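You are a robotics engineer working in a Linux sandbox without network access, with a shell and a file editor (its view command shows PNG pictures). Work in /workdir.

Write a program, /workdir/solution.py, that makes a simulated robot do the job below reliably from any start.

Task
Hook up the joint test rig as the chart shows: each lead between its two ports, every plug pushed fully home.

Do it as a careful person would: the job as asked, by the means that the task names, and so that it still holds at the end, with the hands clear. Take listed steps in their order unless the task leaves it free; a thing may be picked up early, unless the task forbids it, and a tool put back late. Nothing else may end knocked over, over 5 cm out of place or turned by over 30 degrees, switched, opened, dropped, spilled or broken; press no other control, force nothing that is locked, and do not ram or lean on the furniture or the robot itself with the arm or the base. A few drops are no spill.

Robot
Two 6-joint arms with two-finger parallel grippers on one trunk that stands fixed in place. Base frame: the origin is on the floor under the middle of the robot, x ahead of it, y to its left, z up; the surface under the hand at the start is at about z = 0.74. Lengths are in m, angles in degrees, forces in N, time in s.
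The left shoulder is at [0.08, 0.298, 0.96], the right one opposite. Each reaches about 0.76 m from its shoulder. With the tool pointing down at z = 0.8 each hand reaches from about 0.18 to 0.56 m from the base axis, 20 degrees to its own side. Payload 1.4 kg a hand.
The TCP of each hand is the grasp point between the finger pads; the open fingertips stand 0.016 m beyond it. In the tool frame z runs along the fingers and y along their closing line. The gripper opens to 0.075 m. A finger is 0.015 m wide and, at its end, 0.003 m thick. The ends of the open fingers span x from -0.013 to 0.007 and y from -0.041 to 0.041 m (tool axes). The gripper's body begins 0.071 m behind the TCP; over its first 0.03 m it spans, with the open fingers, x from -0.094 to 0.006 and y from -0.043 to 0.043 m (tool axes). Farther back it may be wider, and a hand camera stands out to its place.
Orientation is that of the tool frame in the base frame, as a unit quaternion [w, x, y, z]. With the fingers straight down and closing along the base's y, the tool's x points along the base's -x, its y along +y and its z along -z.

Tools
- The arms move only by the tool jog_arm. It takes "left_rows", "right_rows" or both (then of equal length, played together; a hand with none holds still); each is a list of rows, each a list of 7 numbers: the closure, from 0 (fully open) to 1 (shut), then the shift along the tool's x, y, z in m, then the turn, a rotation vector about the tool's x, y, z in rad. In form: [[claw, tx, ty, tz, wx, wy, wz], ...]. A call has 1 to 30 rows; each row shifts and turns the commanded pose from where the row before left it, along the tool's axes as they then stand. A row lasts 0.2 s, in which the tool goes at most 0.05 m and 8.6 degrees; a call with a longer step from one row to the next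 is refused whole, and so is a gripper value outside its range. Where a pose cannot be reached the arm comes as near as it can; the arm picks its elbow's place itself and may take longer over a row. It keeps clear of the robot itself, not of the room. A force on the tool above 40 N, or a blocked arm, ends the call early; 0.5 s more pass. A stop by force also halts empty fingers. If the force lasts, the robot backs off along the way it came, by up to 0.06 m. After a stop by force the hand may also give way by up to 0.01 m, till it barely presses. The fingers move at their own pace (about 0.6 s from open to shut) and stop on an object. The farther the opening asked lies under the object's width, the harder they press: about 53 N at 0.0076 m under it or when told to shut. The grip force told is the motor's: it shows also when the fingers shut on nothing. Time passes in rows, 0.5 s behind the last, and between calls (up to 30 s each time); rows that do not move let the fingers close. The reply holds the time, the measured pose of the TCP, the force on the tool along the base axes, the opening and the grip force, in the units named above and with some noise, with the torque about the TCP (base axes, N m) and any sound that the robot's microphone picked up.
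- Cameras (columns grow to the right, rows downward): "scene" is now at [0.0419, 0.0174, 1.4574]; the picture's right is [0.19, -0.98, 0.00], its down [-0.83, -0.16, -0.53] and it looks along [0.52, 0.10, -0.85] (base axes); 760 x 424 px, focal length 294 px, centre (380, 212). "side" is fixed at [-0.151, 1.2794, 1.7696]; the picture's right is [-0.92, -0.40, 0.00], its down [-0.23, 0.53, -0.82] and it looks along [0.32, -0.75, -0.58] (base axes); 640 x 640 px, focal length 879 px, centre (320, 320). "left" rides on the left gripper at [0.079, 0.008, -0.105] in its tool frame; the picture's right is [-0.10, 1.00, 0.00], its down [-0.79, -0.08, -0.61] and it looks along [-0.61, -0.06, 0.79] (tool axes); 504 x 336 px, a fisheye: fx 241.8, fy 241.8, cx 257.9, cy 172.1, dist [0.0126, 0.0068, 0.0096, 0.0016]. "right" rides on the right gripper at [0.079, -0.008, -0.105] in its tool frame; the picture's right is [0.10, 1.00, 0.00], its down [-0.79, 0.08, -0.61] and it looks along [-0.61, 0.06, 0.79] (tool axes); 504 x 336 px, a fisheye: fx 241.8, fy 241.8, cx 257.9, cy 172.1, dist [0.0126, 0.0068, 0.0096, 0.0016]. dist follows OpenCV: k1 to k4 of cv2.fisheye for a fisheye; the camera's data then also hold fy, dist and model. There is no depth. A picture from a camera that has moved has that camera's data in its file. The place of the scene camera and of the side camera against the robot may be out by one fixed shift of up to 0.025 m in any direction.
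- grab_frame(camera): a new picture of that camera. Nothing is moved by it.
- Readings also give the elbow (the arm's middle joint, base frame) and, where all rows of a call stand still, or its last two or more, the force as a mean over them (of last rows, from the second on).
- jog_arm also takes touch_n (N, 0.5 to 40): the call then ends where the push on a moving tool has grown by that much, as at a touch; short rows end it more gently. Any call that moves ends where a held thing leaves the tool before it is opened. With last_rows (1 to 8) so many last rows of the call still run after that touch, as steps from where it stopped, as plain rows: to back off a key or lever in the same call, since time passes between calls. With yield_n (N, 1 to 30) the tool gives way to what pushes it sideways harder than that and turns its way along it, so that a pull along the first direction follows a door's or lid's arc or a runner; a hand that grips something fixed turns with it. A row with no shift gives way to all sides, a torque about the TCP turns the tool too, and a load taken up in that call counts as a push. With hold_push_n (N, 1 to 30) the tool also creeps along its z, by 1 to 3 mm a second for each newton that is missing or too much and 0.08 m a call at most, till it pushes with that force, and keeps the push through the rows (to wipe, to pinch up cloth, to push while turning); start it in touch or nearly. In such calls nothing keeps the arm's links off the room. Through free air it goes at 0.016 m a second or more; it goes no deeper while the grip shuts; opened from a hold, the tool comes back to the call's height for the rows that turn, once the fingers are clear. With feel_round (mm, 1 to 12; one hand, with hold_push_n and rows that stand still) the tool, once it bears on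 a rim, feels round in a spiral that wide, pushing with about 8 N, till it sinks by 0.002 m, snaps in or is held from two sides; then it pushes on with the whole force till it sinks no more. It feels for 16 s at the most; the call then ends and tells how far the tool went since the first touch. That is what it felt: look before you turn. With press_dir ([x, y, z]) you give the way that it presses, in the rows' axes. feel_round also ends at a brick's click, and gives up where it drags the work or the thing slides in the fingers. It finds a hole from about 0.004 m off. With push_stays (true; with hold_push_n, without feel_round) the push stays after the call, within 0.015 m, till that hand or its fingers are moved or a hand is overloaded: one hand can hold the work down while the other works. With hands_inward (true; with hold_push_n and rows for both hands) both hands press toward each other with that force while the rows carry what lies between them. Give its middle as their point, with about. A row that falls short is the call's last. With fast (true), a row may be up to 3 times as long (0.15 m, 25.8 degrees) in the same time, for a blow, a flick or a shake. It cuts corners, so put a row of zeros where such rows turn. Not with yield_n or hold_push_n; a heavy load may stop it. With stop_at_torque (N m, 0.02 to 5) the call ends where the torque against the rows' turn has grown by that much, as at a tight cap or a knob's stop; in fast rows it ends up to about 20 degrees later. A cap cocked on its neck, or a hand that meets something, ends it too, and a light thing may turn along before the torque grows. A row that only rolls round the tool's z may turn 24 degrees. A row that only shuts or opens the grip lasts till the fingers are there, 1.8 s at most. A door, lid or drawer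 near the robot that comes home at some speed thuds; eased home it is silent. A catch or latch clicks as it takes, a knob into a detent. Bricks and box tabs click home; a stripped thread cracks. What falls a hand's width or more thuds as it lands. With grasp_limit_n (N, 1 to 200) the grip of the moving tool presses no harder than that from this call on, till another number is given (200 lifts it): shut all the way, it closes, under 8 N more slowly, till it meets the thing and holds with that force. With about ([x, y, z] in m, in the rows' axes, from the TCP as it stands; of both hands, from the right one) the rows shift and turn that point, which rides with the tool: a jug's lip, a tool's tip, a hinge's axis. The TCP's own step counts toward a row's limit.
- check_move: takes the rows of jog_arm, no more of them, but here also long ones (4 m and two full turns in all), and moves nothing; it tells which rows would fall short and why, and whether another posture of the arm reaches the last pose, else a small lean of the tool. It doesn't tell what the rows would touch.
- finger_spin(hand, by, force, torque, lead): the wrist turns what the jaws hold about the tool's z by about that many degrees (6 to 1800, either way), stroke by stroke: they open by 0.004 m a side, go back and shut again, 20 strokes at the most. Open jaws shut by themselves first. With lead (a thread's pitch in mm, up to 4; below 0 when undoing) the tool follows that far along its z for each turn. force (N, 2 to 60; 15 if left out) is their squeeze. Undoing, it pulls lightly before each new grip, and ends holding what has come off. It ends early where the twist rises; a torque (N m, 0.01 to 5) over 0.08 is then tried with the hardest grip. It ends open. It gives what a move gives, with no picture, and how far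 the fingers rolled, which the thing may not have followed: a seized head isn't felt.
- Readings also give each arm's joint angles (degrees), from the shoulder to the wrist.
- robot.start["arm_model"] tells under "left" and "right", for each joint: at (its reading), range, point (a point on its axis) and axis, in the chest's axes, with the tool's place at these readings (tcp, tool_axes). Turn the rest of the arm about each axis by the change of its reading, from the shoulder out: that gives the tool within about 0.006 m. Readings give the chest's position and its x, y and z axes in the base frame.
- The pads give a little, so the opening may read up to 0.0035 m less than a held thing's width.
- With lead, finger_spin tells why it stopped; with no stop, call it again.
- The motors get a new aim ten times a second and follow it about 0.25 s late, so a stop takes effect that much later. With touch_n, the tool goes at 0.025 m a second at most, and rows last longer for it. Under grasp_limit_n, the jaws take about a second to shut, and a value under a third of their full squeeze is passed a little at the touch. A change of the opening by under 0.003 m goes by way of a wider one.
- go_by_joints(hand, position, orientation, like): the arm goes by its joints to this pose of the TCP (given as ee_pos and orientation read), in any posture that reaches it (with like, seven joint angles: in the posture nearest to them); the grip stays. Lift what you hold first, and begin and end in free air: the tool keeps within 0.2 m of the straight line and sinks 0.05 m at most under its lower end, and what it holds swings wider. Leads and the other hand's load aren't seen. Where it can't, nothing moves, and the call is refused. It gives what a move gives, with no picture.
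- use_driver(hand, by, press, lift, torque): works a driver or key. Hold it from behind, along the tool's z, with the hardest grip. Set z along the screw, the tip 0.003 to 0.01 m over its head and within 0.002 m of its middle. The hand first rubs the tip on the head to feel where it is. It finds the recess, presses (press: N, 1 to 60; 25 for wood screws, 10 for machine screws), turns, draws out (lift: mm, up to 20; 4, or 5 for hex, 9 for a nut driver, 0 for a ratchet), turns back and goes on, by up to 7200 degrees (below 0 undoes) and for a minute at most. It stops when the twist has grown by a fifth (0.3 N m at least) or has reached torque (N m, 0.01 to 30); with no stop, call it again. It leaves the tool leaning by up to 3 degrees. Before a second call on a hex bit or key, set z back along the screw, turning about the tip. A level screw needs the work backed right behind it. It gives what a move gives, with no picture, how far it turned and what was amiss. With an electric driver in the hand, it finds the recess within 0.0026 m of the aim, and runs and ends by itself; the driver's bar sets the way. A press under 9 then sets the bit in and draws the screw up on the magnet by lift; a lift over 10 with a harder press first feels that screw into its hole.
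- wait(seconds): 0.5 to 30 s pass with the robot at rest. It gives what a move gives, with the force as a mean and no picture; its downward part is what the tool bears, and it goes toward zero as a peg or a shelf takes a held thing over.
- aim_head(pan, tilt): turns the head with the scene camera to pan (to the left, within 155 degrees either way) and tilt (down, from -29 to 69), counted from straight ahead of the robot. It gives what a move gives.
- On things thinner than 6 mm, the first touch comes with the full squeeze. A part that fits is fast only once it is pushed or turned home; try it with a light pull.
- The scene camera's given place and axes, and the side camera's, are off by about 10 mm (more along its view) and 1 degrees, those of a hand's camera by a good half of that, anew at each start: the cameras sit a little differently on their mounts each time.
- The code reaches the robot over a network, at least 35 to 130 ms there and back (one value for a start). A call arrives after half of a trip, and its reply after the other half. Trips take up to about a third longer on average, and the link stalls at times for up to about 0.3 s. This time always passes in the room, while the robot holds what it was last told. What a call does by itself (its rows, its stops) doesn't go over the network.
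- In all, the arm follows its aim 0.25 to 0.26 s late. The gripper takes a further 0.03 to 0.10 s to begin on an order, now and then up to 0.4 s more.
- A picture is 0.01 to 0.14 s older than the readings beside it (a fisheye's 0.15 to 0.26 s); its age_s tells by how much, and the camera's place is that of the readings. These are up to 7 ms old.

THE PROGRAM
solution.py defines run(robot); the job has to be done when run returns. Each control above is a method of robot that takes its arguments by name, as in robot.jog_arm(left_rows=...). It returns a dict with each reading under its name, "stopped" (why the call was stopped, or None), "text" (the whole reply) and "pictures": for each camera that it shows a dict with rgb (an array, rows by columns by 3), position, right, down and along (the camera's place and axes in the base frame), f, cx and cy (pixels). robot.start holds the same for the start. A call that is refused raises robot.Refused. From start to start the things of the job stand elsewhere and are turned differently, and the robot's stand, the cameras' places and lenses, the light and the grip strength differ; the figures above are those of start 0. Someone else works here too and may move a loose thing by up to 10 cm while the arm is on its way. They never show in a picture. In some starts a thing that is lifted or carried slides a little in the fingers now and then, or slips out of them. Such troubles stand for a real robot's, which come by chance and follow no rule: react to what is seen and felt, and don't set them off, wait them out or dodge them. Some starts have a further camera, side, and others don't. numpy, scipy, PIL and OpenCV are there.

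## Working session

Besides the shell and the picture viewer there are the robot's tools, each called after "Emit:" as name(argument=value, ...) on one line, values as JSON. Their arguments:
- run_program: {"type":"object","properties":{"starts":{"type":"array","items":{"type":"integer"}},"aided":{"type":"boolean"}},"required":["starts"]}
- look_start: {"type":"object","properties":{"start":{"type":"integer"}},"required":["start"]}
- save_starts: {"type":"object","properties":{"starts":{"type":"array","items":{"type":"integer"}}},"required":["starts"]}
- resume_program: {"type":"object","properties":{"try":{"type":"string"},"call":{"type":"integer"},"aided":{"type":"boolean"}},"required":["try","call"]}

Start 0 reads:
clock: 0.0
left_ee_pos: [0.2893, 0.2714, 0.9845]
left_orientation: [0.003, 0.003, 1.0, 0.004]
left_ft_force: [0.1, -1.0, -0.8]
left_torque: [0.03, 0.0, -0.01]
left_gripper_width: 0.0751
left_grip_force: 0.2
left_joint angles: [6.3, 0.2, 0.0, 103.3, 76.1, 90.5, 6.1]
left_elbow: [0.0803, 0.298, 1.225]
right_ee_pos: [0.2684, -0.0296, 0.986]
right_orientation: [-0.004, -0.005, 1.0, 0.006]
right_ft_force: [-0.2, 1.0, 0.2]
right_torque: [0.03, 0.01, 0.01]
right_gripper_width: 0.0749
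right_grip_force: 0.0
right_joint angles: [46.7, 21.8, 0.0, 77.3, 80.7, 89.2, 46.0]
right_elbow: [0.1404, -0.2144, 1.2054]
chest position: [-0.0001, 0.0001, 0.9598]
chest axes: [[1.0, -0.0004, 0.0], [0.0004, 1.0, 0.0], [0.0, 0.0, 1.0]]
head pan, tilt: [11.2, 58.3]
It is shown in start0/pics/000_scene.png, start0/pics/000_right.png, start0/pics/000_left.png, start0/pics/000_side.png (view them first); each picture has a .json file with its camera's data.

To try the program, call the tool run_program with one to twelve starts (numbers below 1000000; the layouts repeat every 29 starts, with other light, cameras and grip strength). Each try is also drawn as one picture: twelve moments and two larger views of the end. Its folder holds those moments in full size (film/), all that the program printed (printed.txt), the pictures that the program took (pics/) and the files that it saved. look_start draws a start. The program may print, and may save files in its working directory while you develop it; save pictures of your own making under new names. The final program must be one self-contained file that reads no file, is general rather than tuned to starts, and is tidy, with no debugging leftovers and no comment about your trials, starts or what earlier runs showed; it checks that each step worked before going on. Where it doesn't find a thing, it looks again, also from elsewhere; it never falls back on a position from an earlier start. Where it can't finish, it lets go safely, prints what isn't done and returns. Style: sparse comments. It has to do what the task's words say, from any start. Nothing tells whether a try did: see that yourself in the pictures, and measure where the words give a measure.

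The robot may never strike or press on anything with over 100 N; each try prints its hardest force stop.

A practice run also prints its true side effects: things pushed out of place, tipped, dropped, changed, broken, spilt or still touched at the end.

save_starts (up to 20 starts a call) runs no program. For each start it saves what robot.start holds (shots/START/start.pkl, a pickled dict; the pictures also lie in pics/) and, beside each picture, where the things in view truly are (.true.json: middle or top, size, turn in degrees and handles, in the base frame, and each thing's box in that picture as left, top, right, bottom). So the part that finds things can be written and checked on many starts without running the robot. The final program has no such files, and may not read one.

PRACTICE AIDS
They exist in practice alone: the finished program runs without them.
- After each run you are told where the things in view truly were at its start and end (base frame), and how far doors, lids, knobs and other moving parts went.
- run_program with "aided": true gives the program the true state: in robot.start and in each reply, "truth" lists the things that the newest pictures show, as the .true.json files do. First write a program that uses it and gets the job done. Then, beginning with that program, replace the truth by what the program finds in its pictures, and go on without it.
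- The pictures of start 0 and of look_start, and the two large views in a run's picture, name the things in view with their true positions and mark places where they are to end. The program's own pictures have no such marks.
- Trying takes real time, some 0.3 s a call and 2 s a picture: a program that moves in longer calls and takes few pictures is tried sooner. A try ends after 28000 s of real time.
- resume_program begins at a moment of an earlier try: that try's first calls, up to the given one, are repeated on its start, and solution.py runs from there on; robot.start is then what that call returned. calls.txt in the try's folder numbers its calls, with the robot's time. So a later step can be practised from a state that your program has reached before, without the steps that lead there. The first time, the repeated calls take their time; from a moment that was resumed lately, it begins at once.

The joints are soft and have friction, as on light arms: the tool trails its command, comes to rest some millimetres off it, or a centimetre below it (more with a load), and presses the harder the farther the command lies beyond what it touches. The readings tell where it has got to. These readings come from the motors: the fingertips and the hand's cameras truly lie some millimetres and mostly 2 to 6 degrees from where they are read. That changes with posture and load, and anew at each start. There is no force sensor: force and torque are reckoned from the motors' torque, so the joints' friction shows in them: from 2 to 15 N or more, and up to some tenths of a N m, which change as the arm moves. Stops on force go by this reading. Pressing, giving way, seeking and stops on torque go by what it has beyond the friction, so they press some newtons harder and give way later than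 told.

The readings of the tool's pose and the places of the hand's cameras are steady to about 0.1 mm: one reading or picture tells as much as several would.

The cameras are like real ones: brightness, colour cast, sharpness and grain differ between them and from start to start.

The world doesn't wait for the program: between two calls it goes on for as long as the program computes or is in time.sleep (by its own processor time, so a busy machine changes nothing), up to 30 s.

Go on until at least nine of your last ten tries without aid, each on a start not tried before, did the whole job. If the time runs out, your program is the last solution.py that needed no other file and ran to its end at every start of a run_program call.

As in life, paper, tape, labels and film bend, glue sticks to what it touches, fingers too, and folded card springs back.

```bash
cd /workdir; ls -laR . | head -50; for f in start0/pics/*.json; do echo $f; cat $f; echo; done; nproc; free -g; python3 -V; python3 -c "import cv2, scipy, numpy; print(cv2.__version__, scipy.__version__, numpy.__version__)"; pip list 2>/dev/null
```

```text
.:
total 16
drwxr-xr-x  4 agent agent 4096 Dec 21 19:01 .
drwxr-xr-x 22 root  root  4096 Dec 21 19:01 ..
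drwxr-xr-x  2 agent agent 4096 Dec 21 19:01 pics
drwxr-xr-x  3 agent agent 4096 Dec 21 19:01 start0

./pics:
total 8
drwxr-xr-x 2 agent agent 4096 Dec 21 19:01 .
drwxr-xr-x 4 agent agent 4096 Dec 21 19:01 ..

./start0:
total 12
drwxr-xr-x 3 agent agent 4096 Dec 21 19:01 .
drwxr-xr-x 4 agent agent 4096 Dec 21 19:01 ..
drwxr-xr-x 2 agent agent 4096 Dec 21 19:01 pics

./start0/pics:
total 1444
drwxr-xr-x 2 agent agent   4096 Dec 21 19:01 .
drwxr-xr-x 3 agent agent   4096 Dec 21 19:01 ..
-rw-r--r-- 1 agent agent    271 Jan  1  1970 000_left.json
-rw-r--r-- 1 agent agent 247807 Jan  1  1970 000_left.png
-rw-r--r-- 1 agent agent    272 Jan  1  1970 000_right.json
-rw-r--r-- 1 agent agent 231715 Jan  1  1970 000_right.png
-rw-r--r-- 1 agent agent    197 Jan  1  1970 000_scene.json
-rw-r--r-- 1 agent agent 422594 Jan  1  1970 000_scene.png
-rw-r--r-- 1 agent agent    199 Jan  1  1970 000_side.json
-rw-r--r-- 1 agent agent 543478 Jan  1  1970 000_side.png
start0/pics/000_left.json
{"position": [0.2084, 0.2782, 1.089], "right": [0.1015, 0.9948, 0.0073], "down": [0.782, -0.0843, 0.6176], "along": [0.615, -0.0568, -0.7864], "f": 241.8, "cx": 257.9, "cy": 172.1, "fy": 241.8, "dist": [0.0126, 0.0068, 0.0096, 0.0016], "model": "fisheye", "age_s": 0.196}
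start0/pics/000_right.json
{"position": [0.1904, -0.0395, 1.0909], "right": [-0.1089, 0.994, 0.0112], "down": [0.7896, 0.0796, 0.6084], "along": [0.6038, 0.075, -0.7935], "f": 241.8, "cx": 257.9, "cy": 172.1, "fy": 241.8, "dist": [0.0126, 0.0068, 0.0096, 0.0016], "model": "fisheye", "age_s": 0.206}
start0/pics/000_scene.json
{"position": [0.0419, 0.0174, 1.4574], "right": [0.1938, -0.981, 0.0], "down": [-0.8348, -0.1649, -0.5253], "along": [0.5153, 0.1018, -0.8509], "f": 294.3, "cx": 380.0, "cy": 212.0, "age_s": 0.053}
start0/pics/000_side.json
{"position": [-0.151, 1.2794, 1.7696], "right": [-0.9177, -0.3972, 0.0], "down": [-0.2292, 0.5296, -0.8167], "along": [0.3244, -0.7495, -0.5771], "f": 879.2, "cx": 320.0, "cy": 320.0, "age_s": 0.089}
2
               total        used        free      shared  buff/cache   available
Mem:               3           0           3           0           0           3
Swap:              0           0           0
Python 3.13.15
4.12.0 1.16.1 2.3.5
```

View /workdir/start0/pics/000_scene.png

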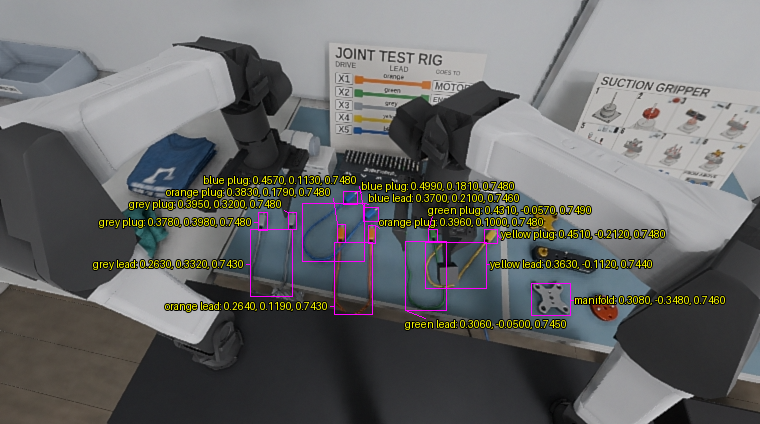

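View /workdir/start0/pics/000_right.png

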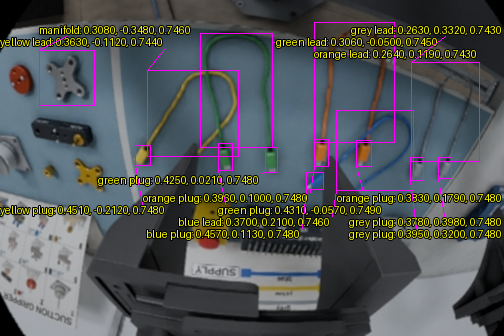

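View /workdir/start0/pics/000_left.png

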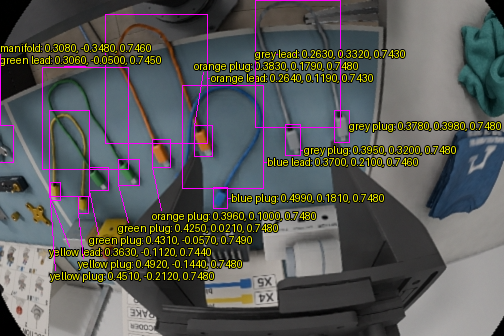

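View /workdir/start0/pics/000_side.png

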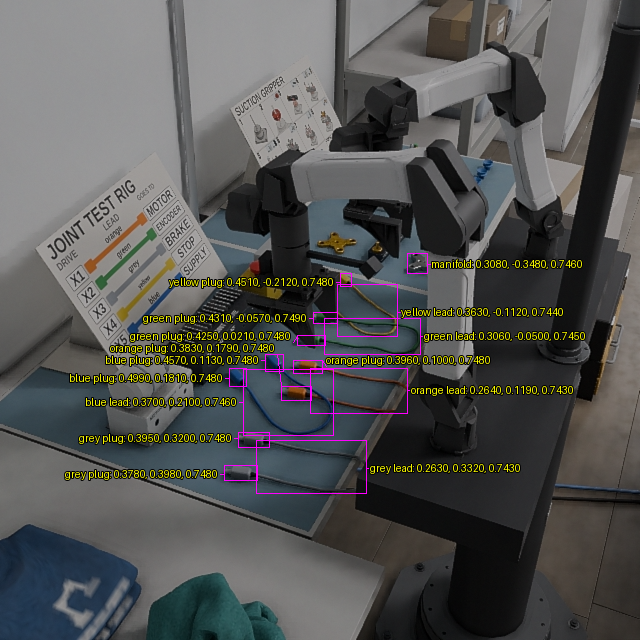

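Emit:
save_starts(starts=[0,1,2,3,4,5,6,7,8,9,10,11,12,13,14,15,16,17,18,19])

```text
shots/0: start.pkl, pics/000_scene.true.json, pics/000_right.true.json, pics/000_left.true.json, pics/000_side.true.json
shots/1: start.pkl, pics/000_scene.true.json, pics/000_right.true.json, pics/000_left.true.json, pics/000_side.true.json
shots/2: start.pkl, pics/000_scene.true.json, pics/000_right.true.json, pics/000_left.true.json, pics/000_side.true.json
shots/3: start.pkl, pics/000_scene.true.json, pics/000_right.true.json, pics/000_left.true.json, pics/000_side.true.json
shots/4: start.pkl, pics/000_scene.true.json, pics/000_right.true.json, pics/000_left.true.json, pics/000_side.true.json
shots/5: start.pkl, pics/000_scene.true.json, pics/000_right.true.json, pics/000_left.true.json, pics/000_side.true.json
shots/6: start.pkl, pics/000_scene.true.json, pics/000_right.true.json, pics/000_left.true.json, pics/000_side.true.json
shots/7: start.pkl, pics/000_scene.true.json, pics/000_right.true.json, pics/000_left.true.json, pics/000_side.true.json
shots/8: start.pkl, pics/000_scene.true.json, pics/000_right.true.json, pics/000_left.true.json, pics/000_side.true.json
shots/9: start.pkl, pics/000_scene.true.json, pics/000_right.true.json, pics/000_left.true.json, pics/000_side.true.json
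shots/10: start.pkl, pics/000_scene.true.json, pics/000_right.true.json, pics/000_left.true.json, pics/000_side.true.json
shots/11: start.pkl, pics/000_scene.true.json, pics/000_right.true.json, pics/000_left.true.json, pics/000_side.true.json
shots/12: start.pkl, pics/000_scene.true.json, pics/000_right.true.json, pics/000_left.true.json, pics/000_side.true.json
shots/13: start.pkl, pics/000_scene.true.json, pics/000_right.true.json, pics/000_left.true.json, pics/000_side.true.json
shots/14: start.pkl, pics/000_scene.true.json, pics/000_right.true.json, pics/000_left.true.json, pics/000_side.true.json
shots/15: start.pkl, pics/000_scene.true.json, pics/000_right.true.json, pics/000_left.true.json, pics/000_side.true.json
shots/16: start.pkl, pics/000_scene.true.json, pics/000_right.true.json, pics/000_left.true.json, pics/000_side.true.json
shots/17: start.pkl, pics/000_scene.true.json, pics/000_right.true.json, pics/000_left.true.json, pics/000_side.true.json
shots/18: start.pkl, pics/000_scene.true.json, pics/000_right.true.json, pics/000_left.true.json, pics/000_side.true.json
shots/19: start.pkl, pics/000_scene.true.json, pics/000_right.true.json, pics/000_left.true.json, pics/000_side.true.json
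```

Emit:
save_starts(starts=[20,21,22,23,24,25,26,27,28])

```text
shots/20: start.pkl, pics/000_scene.true.json, pics/000_right.true.json, pics/000_left.true.json, pics/000_side.true.json
shots/21: start.pkl, pics/000_scene.true.json, pics/000_right.true.json, pics/000_left.true.json, pics/000_side.true.json
shots/22: start.pkl, pics/000_scene.true.json, pics/000_right.true.json, pics/000_left.true.json, pics/000_side.true.json
shots/23: start.pkl, pics/000_scene.true.json, pics/000_right.true.json, pics/000_left.true.json, pics/000_side.true.json
shots/24: start.pkl, pics/000_scene.true.json, pics/000_right.true.json, pics/000_left.true.json, pics/000_side.true.json
shots/25: start.pkl, pics/000_scene.true.json, pics/000_right.true.json, pics/000_left.true.json, pics/000_side.true.json
shots/26: start.pkl, pics/000_scene.true.json, pics/000_right.true.json, pics/000_left.true.json, pics/000_side.true.json
shots/27: start.pkl, pics/000_scene.true.json, pics/000_right.true.json, pics/000_left.true.json, pics/000_side.true.json
shots/28: start.pkl, pics/000_scene.true.json, pics/000_right.true.json, pics/000_left.true.json, pics/000_side.true.json
```

```bash
cd /workdir; ls -R shots/0; cat shots/0/pics/000_scene.true.json; echo; python3 -c "
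import pickle
d=pickle.load(open('shots/0/start.pkl','rb'))
for k,v in d.items():
    if k=='pictures':
        for c,p in v.items(): print(c,{a:(b.shape if a=='rgb' else b) for a,b in p.items()})
    else: print(k,':',v)
"
```

```text
shots/0:
pics
start.pkl

shots/0/pics:
000_left.json
000_left.png
000_left.true.json
000_right.json
000_right.png
000_right.true.json
000_scene.json
000_scene.png
000_scene.true.json
000_side.json
000_side.png
000_side.true.json
{"time_s": 0.0, "things": [{"name": "orange lead", "centre": [0.264, 0.119, 0.743], "corners": [[0.206, 0.074, 0.742], [0.366, 0.095, 0.748], [0.353, 0.174, 0.748], [0.198, 0.139, 0.742]], "top_z": 0.748, "box": [334, 242, 372, 314]}, {"name": "orange plug", "centre": [0.383, 0.179, 0.748], "size": [0.017, 0.017, 0.044], "yaw": -81.0, "tilt": 90, "foot_top_z": [0.74, 0.757], "box": [337, 224, 345, 242]}, {"name": "orange plug", "centre": [0.396, 0.1, 0.748], "size": [0.017, 0.017, 0.044], "yaw": -81.0, "tilt": 90, "foot_top_z": [0.74, 0.757], "box": [368, 225, 375, 243]}, {"name": "green lead", "centre": [0.306, -0.05, 0.745], "corners": [[0.245, -0.098, 0.746], [0.403, -0.065, 0.749], [0.396, 0.013, 0.749], [0.235, -0.034, 0.743]], "top_z": 0.749, "box": [405, 241, 446, 310]}, {"name": "green plug", "centre": [0.425, 0.021, 0.748], "size": [0.017, 0.017, 0.043], "yaw": -74.0, "tilt": 90, "foot_top_z": [0.74, 0.757]}, {"name": "green plug", "centre": [0.431, -0.057, 0.749], "size": [0.017, 0.017, 0.043], "yaw": -75.0, "tilt": 89, "foot_top_z": [0.74, 0.758], "box": [428, 229, 437, 242]}, {"name": "grey lead", "centre": [0.263, 0.332, 0.743], "corners": [[0.207, 0.284, 0.742], [0.366, 0.314, 0.748], [0.35, 0.392, 0.748], [0.192, 0.346, 0.742]], "top_z": 0.748, "box": [250, 229, 292, 296]}, {"name": "grey plug", "centre":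 [0.378, 0.398, 0.748], "size": [0.017, 0.017, 0.043], "yaw": -78.0, "tilt": 90, "foot_top_z": [0.74, 0.757], "box": [258, 212, 267, 230]}, {"name": "grey plug", "centre": [0.395, 0.32, 0.748], "size": [0.017, 0.017, 0.043], "yaw": -78.0, "tilt": 90, "foot_top_z": [0.74, 0.757], "box": [288, 212, 296, 229]}, {"name": "yellow lead", "centre": [0.363, -0.112, 0.744], "corners": [[0.426, -0.197, 0.748], [0.467, -0.128, 0.748], [0.327, -0.053, 0.743], [0.291, -0.108, 0.742]], "top_z": 0.748, "box": [425, 242, 486, 288]}, {"name": "yellow plug", "centre": [0.492, -0.144, 0.748], "size": [0.017, 0.017, 0.043], "yaw": -122.0, "tilt": 90, "foot_top_z": [0.74, 0.757]}, {"name": "yellow plug", "centre": [0.451, -0.212, 0.748], "size": [0.017, 0.017, 0.043], "yaw": -121.0, "tilt": 90, "foot_top_z": [0.74, 0.757], "box": [484, 229, 497, 243]}, {"name": "blue lead", "centre": [0.37, 0.21, 0.746], "corners": [[0.432, 0.128, 0.748], [0.474, 0.196, 0.748], [0.335, 0.27, 0.742], [0.298, 0.204, 0.748]], "top_z": 0.752, "box": [302, 203, 364, 261]}, {"name": "blue plug", "centre": [0.499, 0.181, 0.748], "size": [0.017, 0.017, 0.043], "yaw": -122.0, "tilt": 90, "foot_top_z": [0.74, 0.757], "box": [343, 191, 357, 204]}, {"name": "blue plug", "centre": [0.457, 0.113, 0.748], "size": [0.017, 0.017, 0.043], "yaw": -122.0, "tilt": 90, "foot_top_z": [0.74, 0.757], "box": [363, 207, 378, 221]}, {"name": "manifold", "centre": [0.308, -0.348, 0.746], "size": [0.071, 0.071, 0.012], "yaw": -80.0, "tilt": 0, "foot_top_z": [0.74, 0.752], "box": [531, 283, 570, 315]}]}
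stopped : None
text : clock: 0.0
left_ee_pos: [0.2893, 0.2714, 0.9845]
left_orientation: [0.003, 0.003, 1.0, 0.004]
left_ft_force: [0.1, -1.0, -0.8]
left_torque: [0.03, 0.0, -0.01]
left_gripper_width: 0.0751
left_grip_force: 0.2
left_joint angles: [6.3, 0.2, 0.0, 103.3, 76.1, 90.5, 6.1]
left_elbow: [0.0803, 0.298, 1.225]
right_ee_pos: [0.2684, -0.0296, 0.986]
right_orientation: [-0.004, -0.005, 1.0, 0.006]
right_ft_force: [-0.2, 1.0, 0.2]
right_torque: [0.03, 0.01, 0.01]
right_gripper_width: 0.0749
right_grip_force: 0.0
right_joint angles: [46.7, 21.8, 0.0, 77.3, 80.7, 89.2, 46.0]
right_elbow: [0.1404, -0.2144, 1.2054]
chest position: [-0.0001, 0.0001, 0.9598]
chest axes: [[1.0, -0.0004, 0.0], [0.0004, 1.0, 0.0], [0.0, 0.0, 1.0]]
head pan, tilt: [11.2, 58.3]
clock : 0.0
left_ee_pos : [0.2893, 0.2714, 0.9845]
left_orientation : [0.003, 0.003, 1.0, 0.004]
left_ft_force : [0.1, -1.0, -0.8]
left_torque : [0.03, 0.0, -0.01]
left_gripper_width : 0.0751
left_grip_force : 0.2
left_joint angles : [6.3, 0.2, 0.0, 103.3, 76.1, 90.5, 6.1]
left_elbow : [0.0803, 0.298, 1.225]
right_ee_pos : [0.2684, -0.0296, 0.986]
right_orientation : [-0.004, -0.005, 1.0, 0.006]
right_ft_force : [-0.2, 1.0, 0.2]
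right_torque : [0.03, 0.01, 0.01]
right_gripper_width : 0.0749
right_grip_force : 0.0
right_joint angles : [46.7, 21.8, 0.0, 77.3, 80.7, 89.2, 46.0]
right_elbow : [0.1404, -0.2144, 1.2054]
chest position : [-0.0001, 0.0001, 0.9598]
chest axes : [[1.0, -0.0004, 0.0], [0.0004, 1.0, 0.0], [0.0, 0.0, 1.0]]
head pan, tilt : [11.2, 58.3]
scene {'position': array([0.0419, 0.0174, 1.4574]), 'right': array([ 0.1938, -0.981 ,  0.    ]), 'down': array([-0.8348, -0.1649, -0.5253]), 'along': array([ 0.5153,  0.1018, -0.8509]), 'f': 294.3, 'cx': 380.0, 'cy': 212.0, 'age_s': 0.053, 'rgb': (424, 760, 3)}
right {'position': array([ 0.1904, -0.0395,  1.0909]), 'right': array([-0.1089,  0.994 ,  0.0112]), 'down': array([0.7896, 0.0796, 0.6084]), 'along': array([ 0.6038,  0.075 , -0.7935]), 'f': 241.8, 'cx': 257.9, 'cy': 172.1, 'fy': 241.8, 'dist': array([0.0126, 0.0068, 0.0096, 0.0016]), 'model': 'fisheye', 'age_s': 0.206, 'rgb': (336, 504, 3)}
left {'position': array([0.2084, 0.2782, 1.089 ]), 'right': array([0.1015, 0.9948, 0.0073]), 'down': array([ 0.782 , -0.0843,  0.6176]), 'along': array([ 0.615 , -0.0568, -0.7864]), 'f': 241.8, 'cx': 257.9, 'cy': 172.1, 'fy': 241.8, 'dist': array([0.0126, 0.0068, 0.0096, 0.0016]), 'model': 'fisheye', 'age_s': 0.196, 'rgb': (336, 504, 3)}
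side {'position': array([-0.151 ,  1.2794,  1.7696]), 'right': array([-0.9177, -0.3972,  0.    ]), 'down': array([-0.2292,  0.5296, -0.8167]), 'along': array([ 0.3244, -0.7495, -0.5771]), 'f': 879.2, 'cx': 320.0, 'cy': 320.0, 'age_s': 0.089, 'rgb': (640, 640, 3)}
arm_model : {'left': {'at': [6.32, 0.23, 0.0, 103.34, 76.07, 90.54, 6.08], 'range': [[-148.0, 173.0], [-88.0, 118.0], [0.0, 0.0], [2.0, 175.0], [-88.0, 88.0], [2.0, 178.0], [-118.0, 118.0]], 'point': [[0.06, 0.3, -0.0409], [0.0799, 0.2978, 0.0], [0.0799, 0.2978, 0.0], [0.0809, 0.2977, 0.264], [0.3316, 0.2699, 0.2649], [0.3714, 0.2655, 0.1911], [0.3324, 0.2702, 0.1556]], 'axis': [[0.0, 0.0, -1.0], [0.11, 0.9939, 0.0], [0.0, 0.0, 0.0], [0.11, 0.9939, 0.0], [0.11, 0.9939, 0.0], [0.9939, -0.11, 0.0063], [-0.0073, -0.0087, 0.9999]], 'slides': [False, False, False, False, False, False, False], 'tcp': [0.2893, 0.2715, 0.0243], 'tool_axes': [[-1.0, 0.0042, -0.0072], [0.0041, 1.0, 0.0088], [0.0073, 0.0087, -0.9999]]}, 'right': {'at': [46.67, 21.76, 0.0, 77.26, 80.71, 89.23, 46.02], 'range': [[-148.0, 173.0], [-88.0, 118.0], [0.0, 0.0], [2.0, 175.0], [-88.0, 88.0], [2.0, 178.0], [-118.0, 118.0]], 'point': [[0.06, -0.3, -0.0409], [0.0737, -0.2854, 0.0], [0.0737, -0.2854, 0.0], [0.1409, -0.2142, 0.2452], [0.3134, -0.0314, 0.266], [0.3407, -0.0024, 0.1922], [0.3134, -0.0307, 0.1567]], 'axis': [[0.0, 0.0, 1.0], [-0.7274, 0.6862, 0.0], [0.0, 0.0, 0.0], [-0.7274, 0.6862, 0.0], [-0.7274, 0.6862, 0.0], [-0.6862, -0.7274, -0.0046], [-0.0065, 0.0125, -0.9999]], 'slides': [False, False, False, False, False, False, False], 'tcp': [0.2685, -0.0296, 0.026], 'tool_axes': [[-0.9999, -0.0113, 0.0064], [-0.0113, 0.9999, 0.0126], [-0.0065, 0.0125, -0.9999]]}}
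```

```bash
cd /workdir; mkdir -p v; cat > mont.py <<'E'
import sys, cv2, numpy as np
def mont(files, cols, out, scale=1, crop=None, labels=None):
    ims=[]
    for i,f in enumerate(files):
        im=cv2.imread(f) if isinstance(f,str) else f
        if crop: im=im[crop[1]:crop[3],crop[0]:crop[2]]
        im=cv2.resize(im,None,fx=scale,fy=scale,interpolation=cv2.INTER_CUBIC if scale>1 else cv2.INTER_AREA)
        if labels: cv2.putText(im,str(labels[i]),(3,15),0,0.55,(0,255,255),2)
        ims.append(im)
    h=max(i.shape[0] for i in ims); w=max(i.shape[1] for i in ims)
    rows=(len(ims)+cols-1)//cols
    M=np.zeros((rows*h,cols*w,3),np.uint8)
    for i,im in enumerate(ims):
        M[i//cols*h:i//cols*h+im.shape[0], i%cols*w:i%cols*w+im.shape[1]]=im
    cv2.imwrite(out,M)
E
python3 -c "
from mont import *
mont([f'shots/{i}/pics/000_scene.png' for i in range(8)],2,'v/a.png',1,labels=range(8))
mont([f'shots/{i}/pics/000_side.png' for i in range(6)],3,'v/b.png',1,labels=range(8))
"
```

```text
(no output)
```

View /workdir/v/a.png

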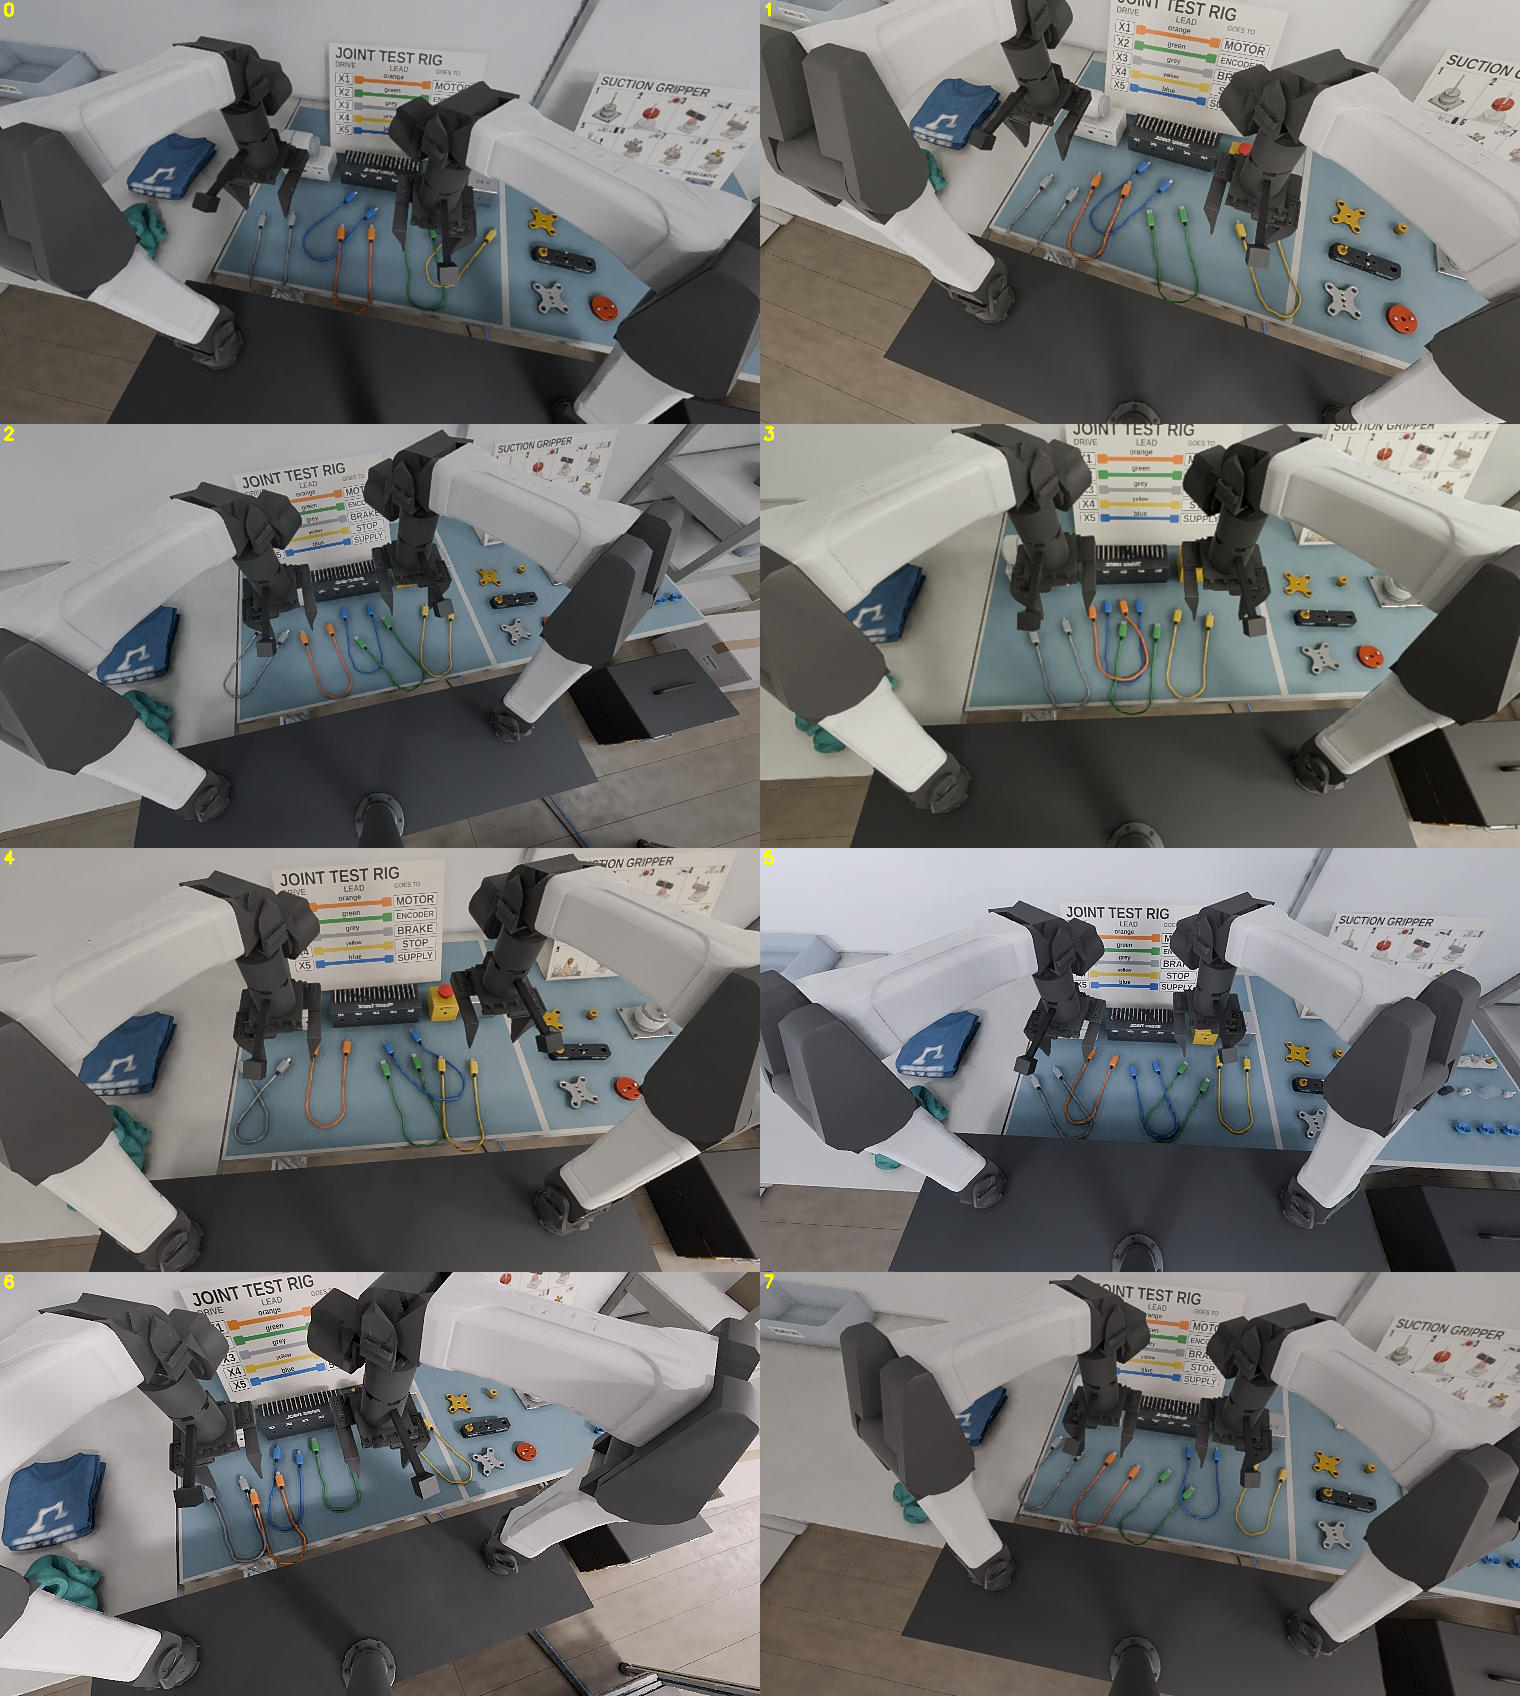

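View /workdir/v/b.png

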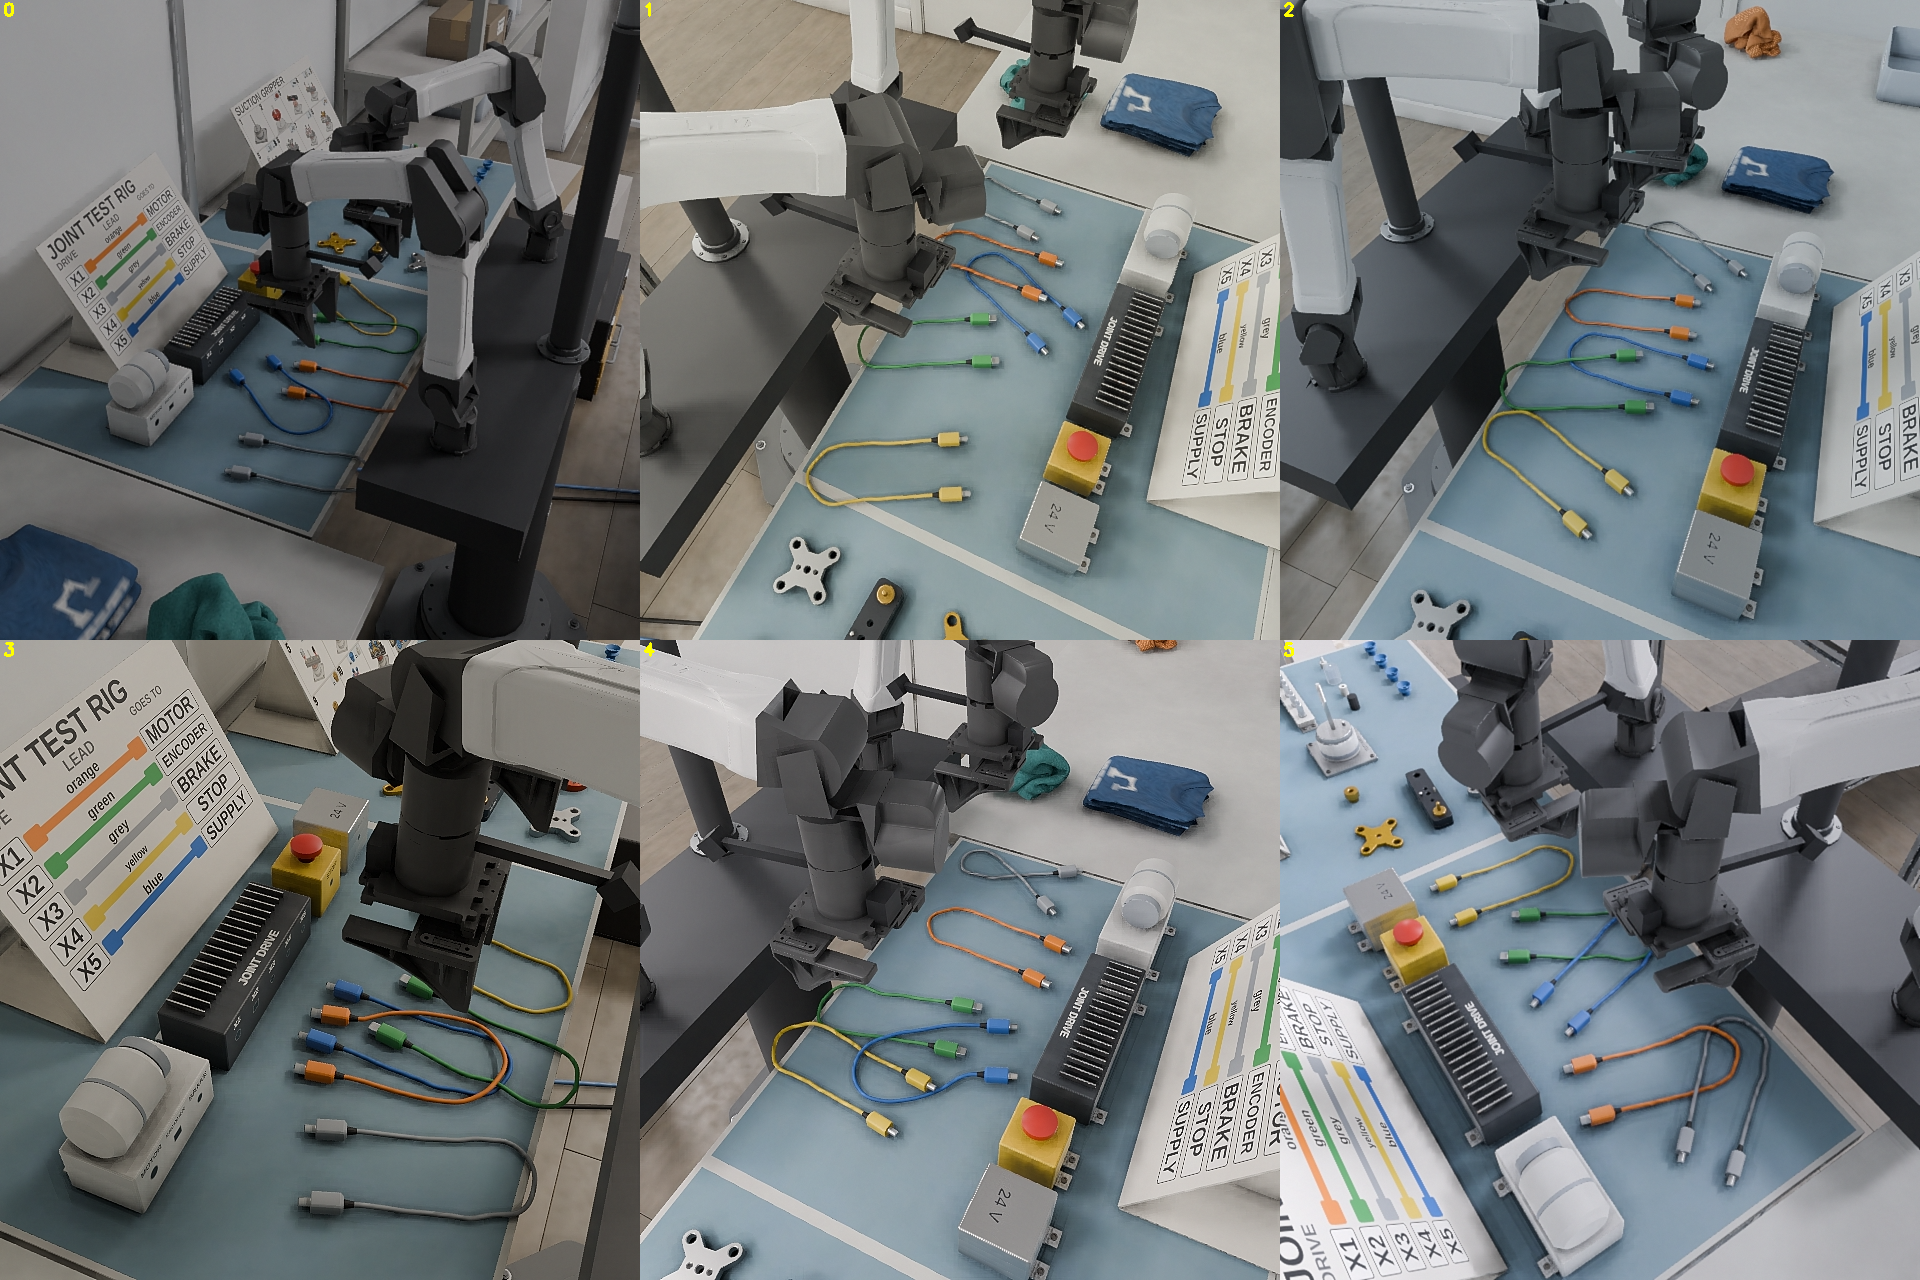

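```bash
cd /workdir; python3 -c "
from mont import *
mont([f'shots/{i}/pics/000_side.png' for i in range(6,18)],4,'v/b.png',0.75,labels=range(6,18))
mont([f'shots/{i}/pics/000_side.png' for i in range(18,29)],4,'v/a.png',0.75,labels=range(18,29))
import json,glob,pickle
names={}
for i in range(29):
    th={}
    for f in glob.glob(f'shots/{i}/pics/*.true.json'):
        for t in json.load(open(f))['things']:
            th[(t['name'],tuple(t['centre']))]=t
    for (n,c),t in th.items(): names.setdefault(n,[]).append(i)
    d=pickle.load(open(f'shots/{i}/start.pkl','rb'))
    p=d['pictures']
    print(i,list(p),p['scene']['position'],p['scene']['f'],p['scene']['rgb'].shape,p['left']['f'],p['left']['rgb'].shape,d['head pan, tilt'],d['chest position'],d['left_ee_pos'], min(t['foot_top_z'][0] for t in th.values() if 'plug' in t['name']))
print({k:len(v) for k,v in names.items()})
"
```

```text
0 ['scene', 'right', 'left', 'side'] [0.0419 0.0174 1.4574] 294.3 (424, 760, 3) 241.8 (336, 504, 3) [11.2, 58.3] [-0.0001, 0.0001, 0.9598] [0.2893, 0.2714, 0.9845] 0.74
1 ['scene', 'right', 'left', 'side'] [0.0303 0.0246 1.4495] 321.3 (424, 760, 3) 241.8 (336, 504, 3) [17.9, 63.6] [0.0001, -0.0, 0.9599] [0.3251, 0.2992, 0.9839] 0.74
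2 ['scene', 'right', 'left', 'side'] [ 0.034  -0.0166  1.4507] 266.9 (424, 760, 3) 241.8 (336, 504, 3) [-11.7, 62.8] [-0.0, 0.0, 0.9602] [0.3171, 0.1069, 0.9853] 0.739
3 ['scene', 'right', 'left', 'side'] [ 0.0367 -0.0029  1.4515] 322.6 (424, 760, 3) 241.8 (336, 504, 3) [-2.1, 62.3] [0.0001, 0.0001, 0.9599] [0.3154, 0.1092, 0.9863] 0.74
4 ['scene', 'right', 'left', 'side'] [ 0.0387 -0.0043  1.4532] 323.5 (424, 760, 3) 241.8 (336, 504, 3) [-2.9, 61.1] [-0.0001, -0.0, 0.9601] [0.3148, 0.1184, 0.9849] 0.74
5 ['scene', 'right', 'left', 'side'] [0.0392 0.0044 1.4536] 270.7 (424, 760, 3) 241.8 (336, 504, 3) [2.9, 60.8] [0.0, -0.0001, 0.9601] [0.2953, 0.1584, 0.9848] 0.739
6 ['scene', 'right', 'left', 'side'] [ 0.0272 -0.0215  1.4467] 283.7 (424, 760, 3) 241.8 (336, 504, 3) [-16.4, 65.7] [-0.0001, -0.0002, 0.9603] [0.3036, 0.1346, 0.9852] 0.74
7 ['scene', 'right', 'left', 'side'] [0.0305 0.0153 1.4479] 283.3 (424, 760, 3) 241.8 (336, 504, 3) [11.3, 64.8] [0.0002, 0.0, 0.9603] [0.3074, 0.1286, 0.9858] 0.74
8 ['scene', 'right', 'left', 'side'] [0.0294 0.0439 1.4553] 254.0 (424, 760, 3) 241.8 (336, 504, 3) [30.2, 59.7] [0.0002, 0.0002, 0.9598] [0.3149, 0.2387, 1.0055] 0.739
9 ['scene', 'right', 'left', 'side'] [0.0345 0.0093 1.4502] 290.9 (424, 760, 3) 241.8 (336, 504, 3) [6.6, 63.2] [-0.0, -0.0, 0.9599] [0.3512, 0.2467, 0.985] 0.739
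10 ['scene', 'right', 'left', 'side'] [0.0328 0.0158 1.4497] 349.0 (424, 760, 3) 241.8 (336, 504, 3) [11.4, 63.5] [0.0, 0.0002, 0.9601] [0.2562, 0.088, 1.0125] 0.74
11 ['scene', 'right', 'left', 'side'] [0.0351 0.0102 1.4508] 272.2 (424, 760, 3) 241.8 (336, 504, 3) [7.2, 62.8] [0.0, 0.0001, 0.96] [0.2967, 0.1496, 1.0168] 0.74
12 ['scene', 'right', 'left', 'side'] [0.0398 0.0093 1.4545] 256.9 (424, 760, 3) 241.8 (336, 504, 3) [6.2, 60.2] [-0.0, -0.0, 0.96] [0.2613, 0.4671, 0.9813] 0.739
13 ['scene', 'right', 'left', 'side'] [ 0.0324 -0.0023  1.4482] 265.9 (424, 760, 3) 241.8 (336, 504, 3) [-1.6, 64.6] [-0.0, 0.0002, 0.96] [0.2821, 0.1822, 1.0231] 0.74
14 ['scene', 'right', 'left', 'side'] [0.0375 0.0071 1.4524] 324.0 (424, 760, 3) 241.8 (336, 504, 3) [4.9, 61.7] [0.0001, 0.0001, 0.96] [0.3029, 0.1377, 0.9851] 0.739
15 ['scene', 'right', 'left', 'side'] [0.0331 0.0105 1.4492] 279.7 (424, 760, 3) 241.8 (336, 504, 3) [7.6, 63.8] [-0.0, 0.0, 0.96] [0.2925, 0.1612, 1.0229] 0.74
16 ['scene', 'right', 'left', 'side'] [ 0.036  -0.0022  1.451 ] 284.7 (424, 760, 3) 241.8 (336, 504, 3) [-1.5, 62.6] [-0.0002, -0.0001, 0.9599] [0.2987, 0.1481, 0.985] 0.739
17 ['scene', 'right', 'left', 'side'] [0.0317 0.0118 1.4484] 281.2 (424, 760, 3) 241.8 (336, 504, 3) [8.6, 64.5] [0.0, 0.0, 0.9598] [0.2374, 0.4917, 0.9817] 0.74
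18 ['scene', 'right', 'left', 'side'] [ 0.0356 -0.0063  1.4508] 291.9 (424, 760, 3) 241.8 (336, 504, 3) [-4.5, 62.7] [0.0002, -0.0, 0.9601] [0.2999, 0.1446, 0.985] 0.74
19 ['scene', 'right', 'left', 'side'] [0.0269 0.0235 1.4469] 323.2 (424, 760, 3) 241.8 (336, 504, 3) [17.8, 65.6] [0.0001, 0.0, 0.96] [0.3335, 0.214, 0.9845] 0.74
20 ['scene', 'right', 'left', 'side'] [0.038  0.0065 1.4527] 266.1 (424, 760, 3) 241.8 (336, 504, 3) [4.4, 61.4] [-0.0001, 0.0, 0.9601] [0.3101, 0.2476, 1.0307] 0.739
21 ['scene', 'right', 'left', 'side'] [ 0.0327 -0.0189  1.4501] 306.1 (424, 760, 3) 241.8 (336, 504, 3) [-13.5, 63.2] [-0.0, 0.0002, 0.96] [0.3135, 0.1154, 0.9851] 0.739
22 ['scene', 'right', 'left', 'side'] [0.0406 0.014  1.4557] 278.6 (424, 760, 3) 241.8 (336, 504, 3) [9.2, 59.4] [-0.0, 0.0, 0.96] [0.3012, 0.1394, 1.0103] 0.74
23 ['scene', 'right', 'left', 'side'] [0.0358 0.004  1.4509] 284.8 (424, 760, 3) 241.8 (336, 504, 3) [2.7, 62.7] [-0.0001, 0.0001, 0.96] [0.2948, 0.1609, 0.9851] 0.74
24 ['scene', 'right', 'left', 'side'] [0.0366 0.0077 1.4517] 292.0 (424, 760, 3) 241.8 (336, 504, 3) [5.3, 62.1] [-0.0002, -0.0002, 0.96] [0.3132, 0.1097, 0.986] 0.74
25 ['scene', 'right', 'left', 'side'] [0.0281 0.0224 1.4475] 288.4 (424, 760, 3) 241.8 (336, 504, 3) [16.8, 65.1] [-0.0001, 0.0, 0.9601] [0.3205, 0.231, 1.0114] 0.74
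26 ['scene', 'right', 'left', 'side'] [ 0.0357 -0.0112  1.4513] 300.1 (424, 760, 3) 241.8 (336, 504, 3) [-7.8, 62.4] [-0.0, -0.0001, 0.9598] [0.3013, 0.1383, 0.9857] 0.74
27 ['scene', 'right', 'left', 'side'] [0.0413 0.0116 1.4561] 308.5 (424, 760, 3) 241.8 (336, 504, 3) [7.6, 59.2] [0.0001, -0.0001, 0.96] [0.2619, 0.4695, 0.9816] 0.74
28 ['scene', 'right', 'left', 'side'] [0.0278 0.0234 1.4475] 287.8 (424, 760, 3) 241.8 (336, 504, 3) [17.6, 65.1] [0.0001, 0.0002, 0.9601] [0.303, 0.1361, 0.9855] 0.74
{'orange lead': 29, 'orange plug': 58, 'green lead': 29, 'green plug': 58, 'grey lead': 29, 'grey plug': 58, 'yellow lead': 29, 'yellow plug': 58, 'blue lead': 29, 'blue plug': 58, 'manifold': 27, 'teal t-shirt': 2}
```

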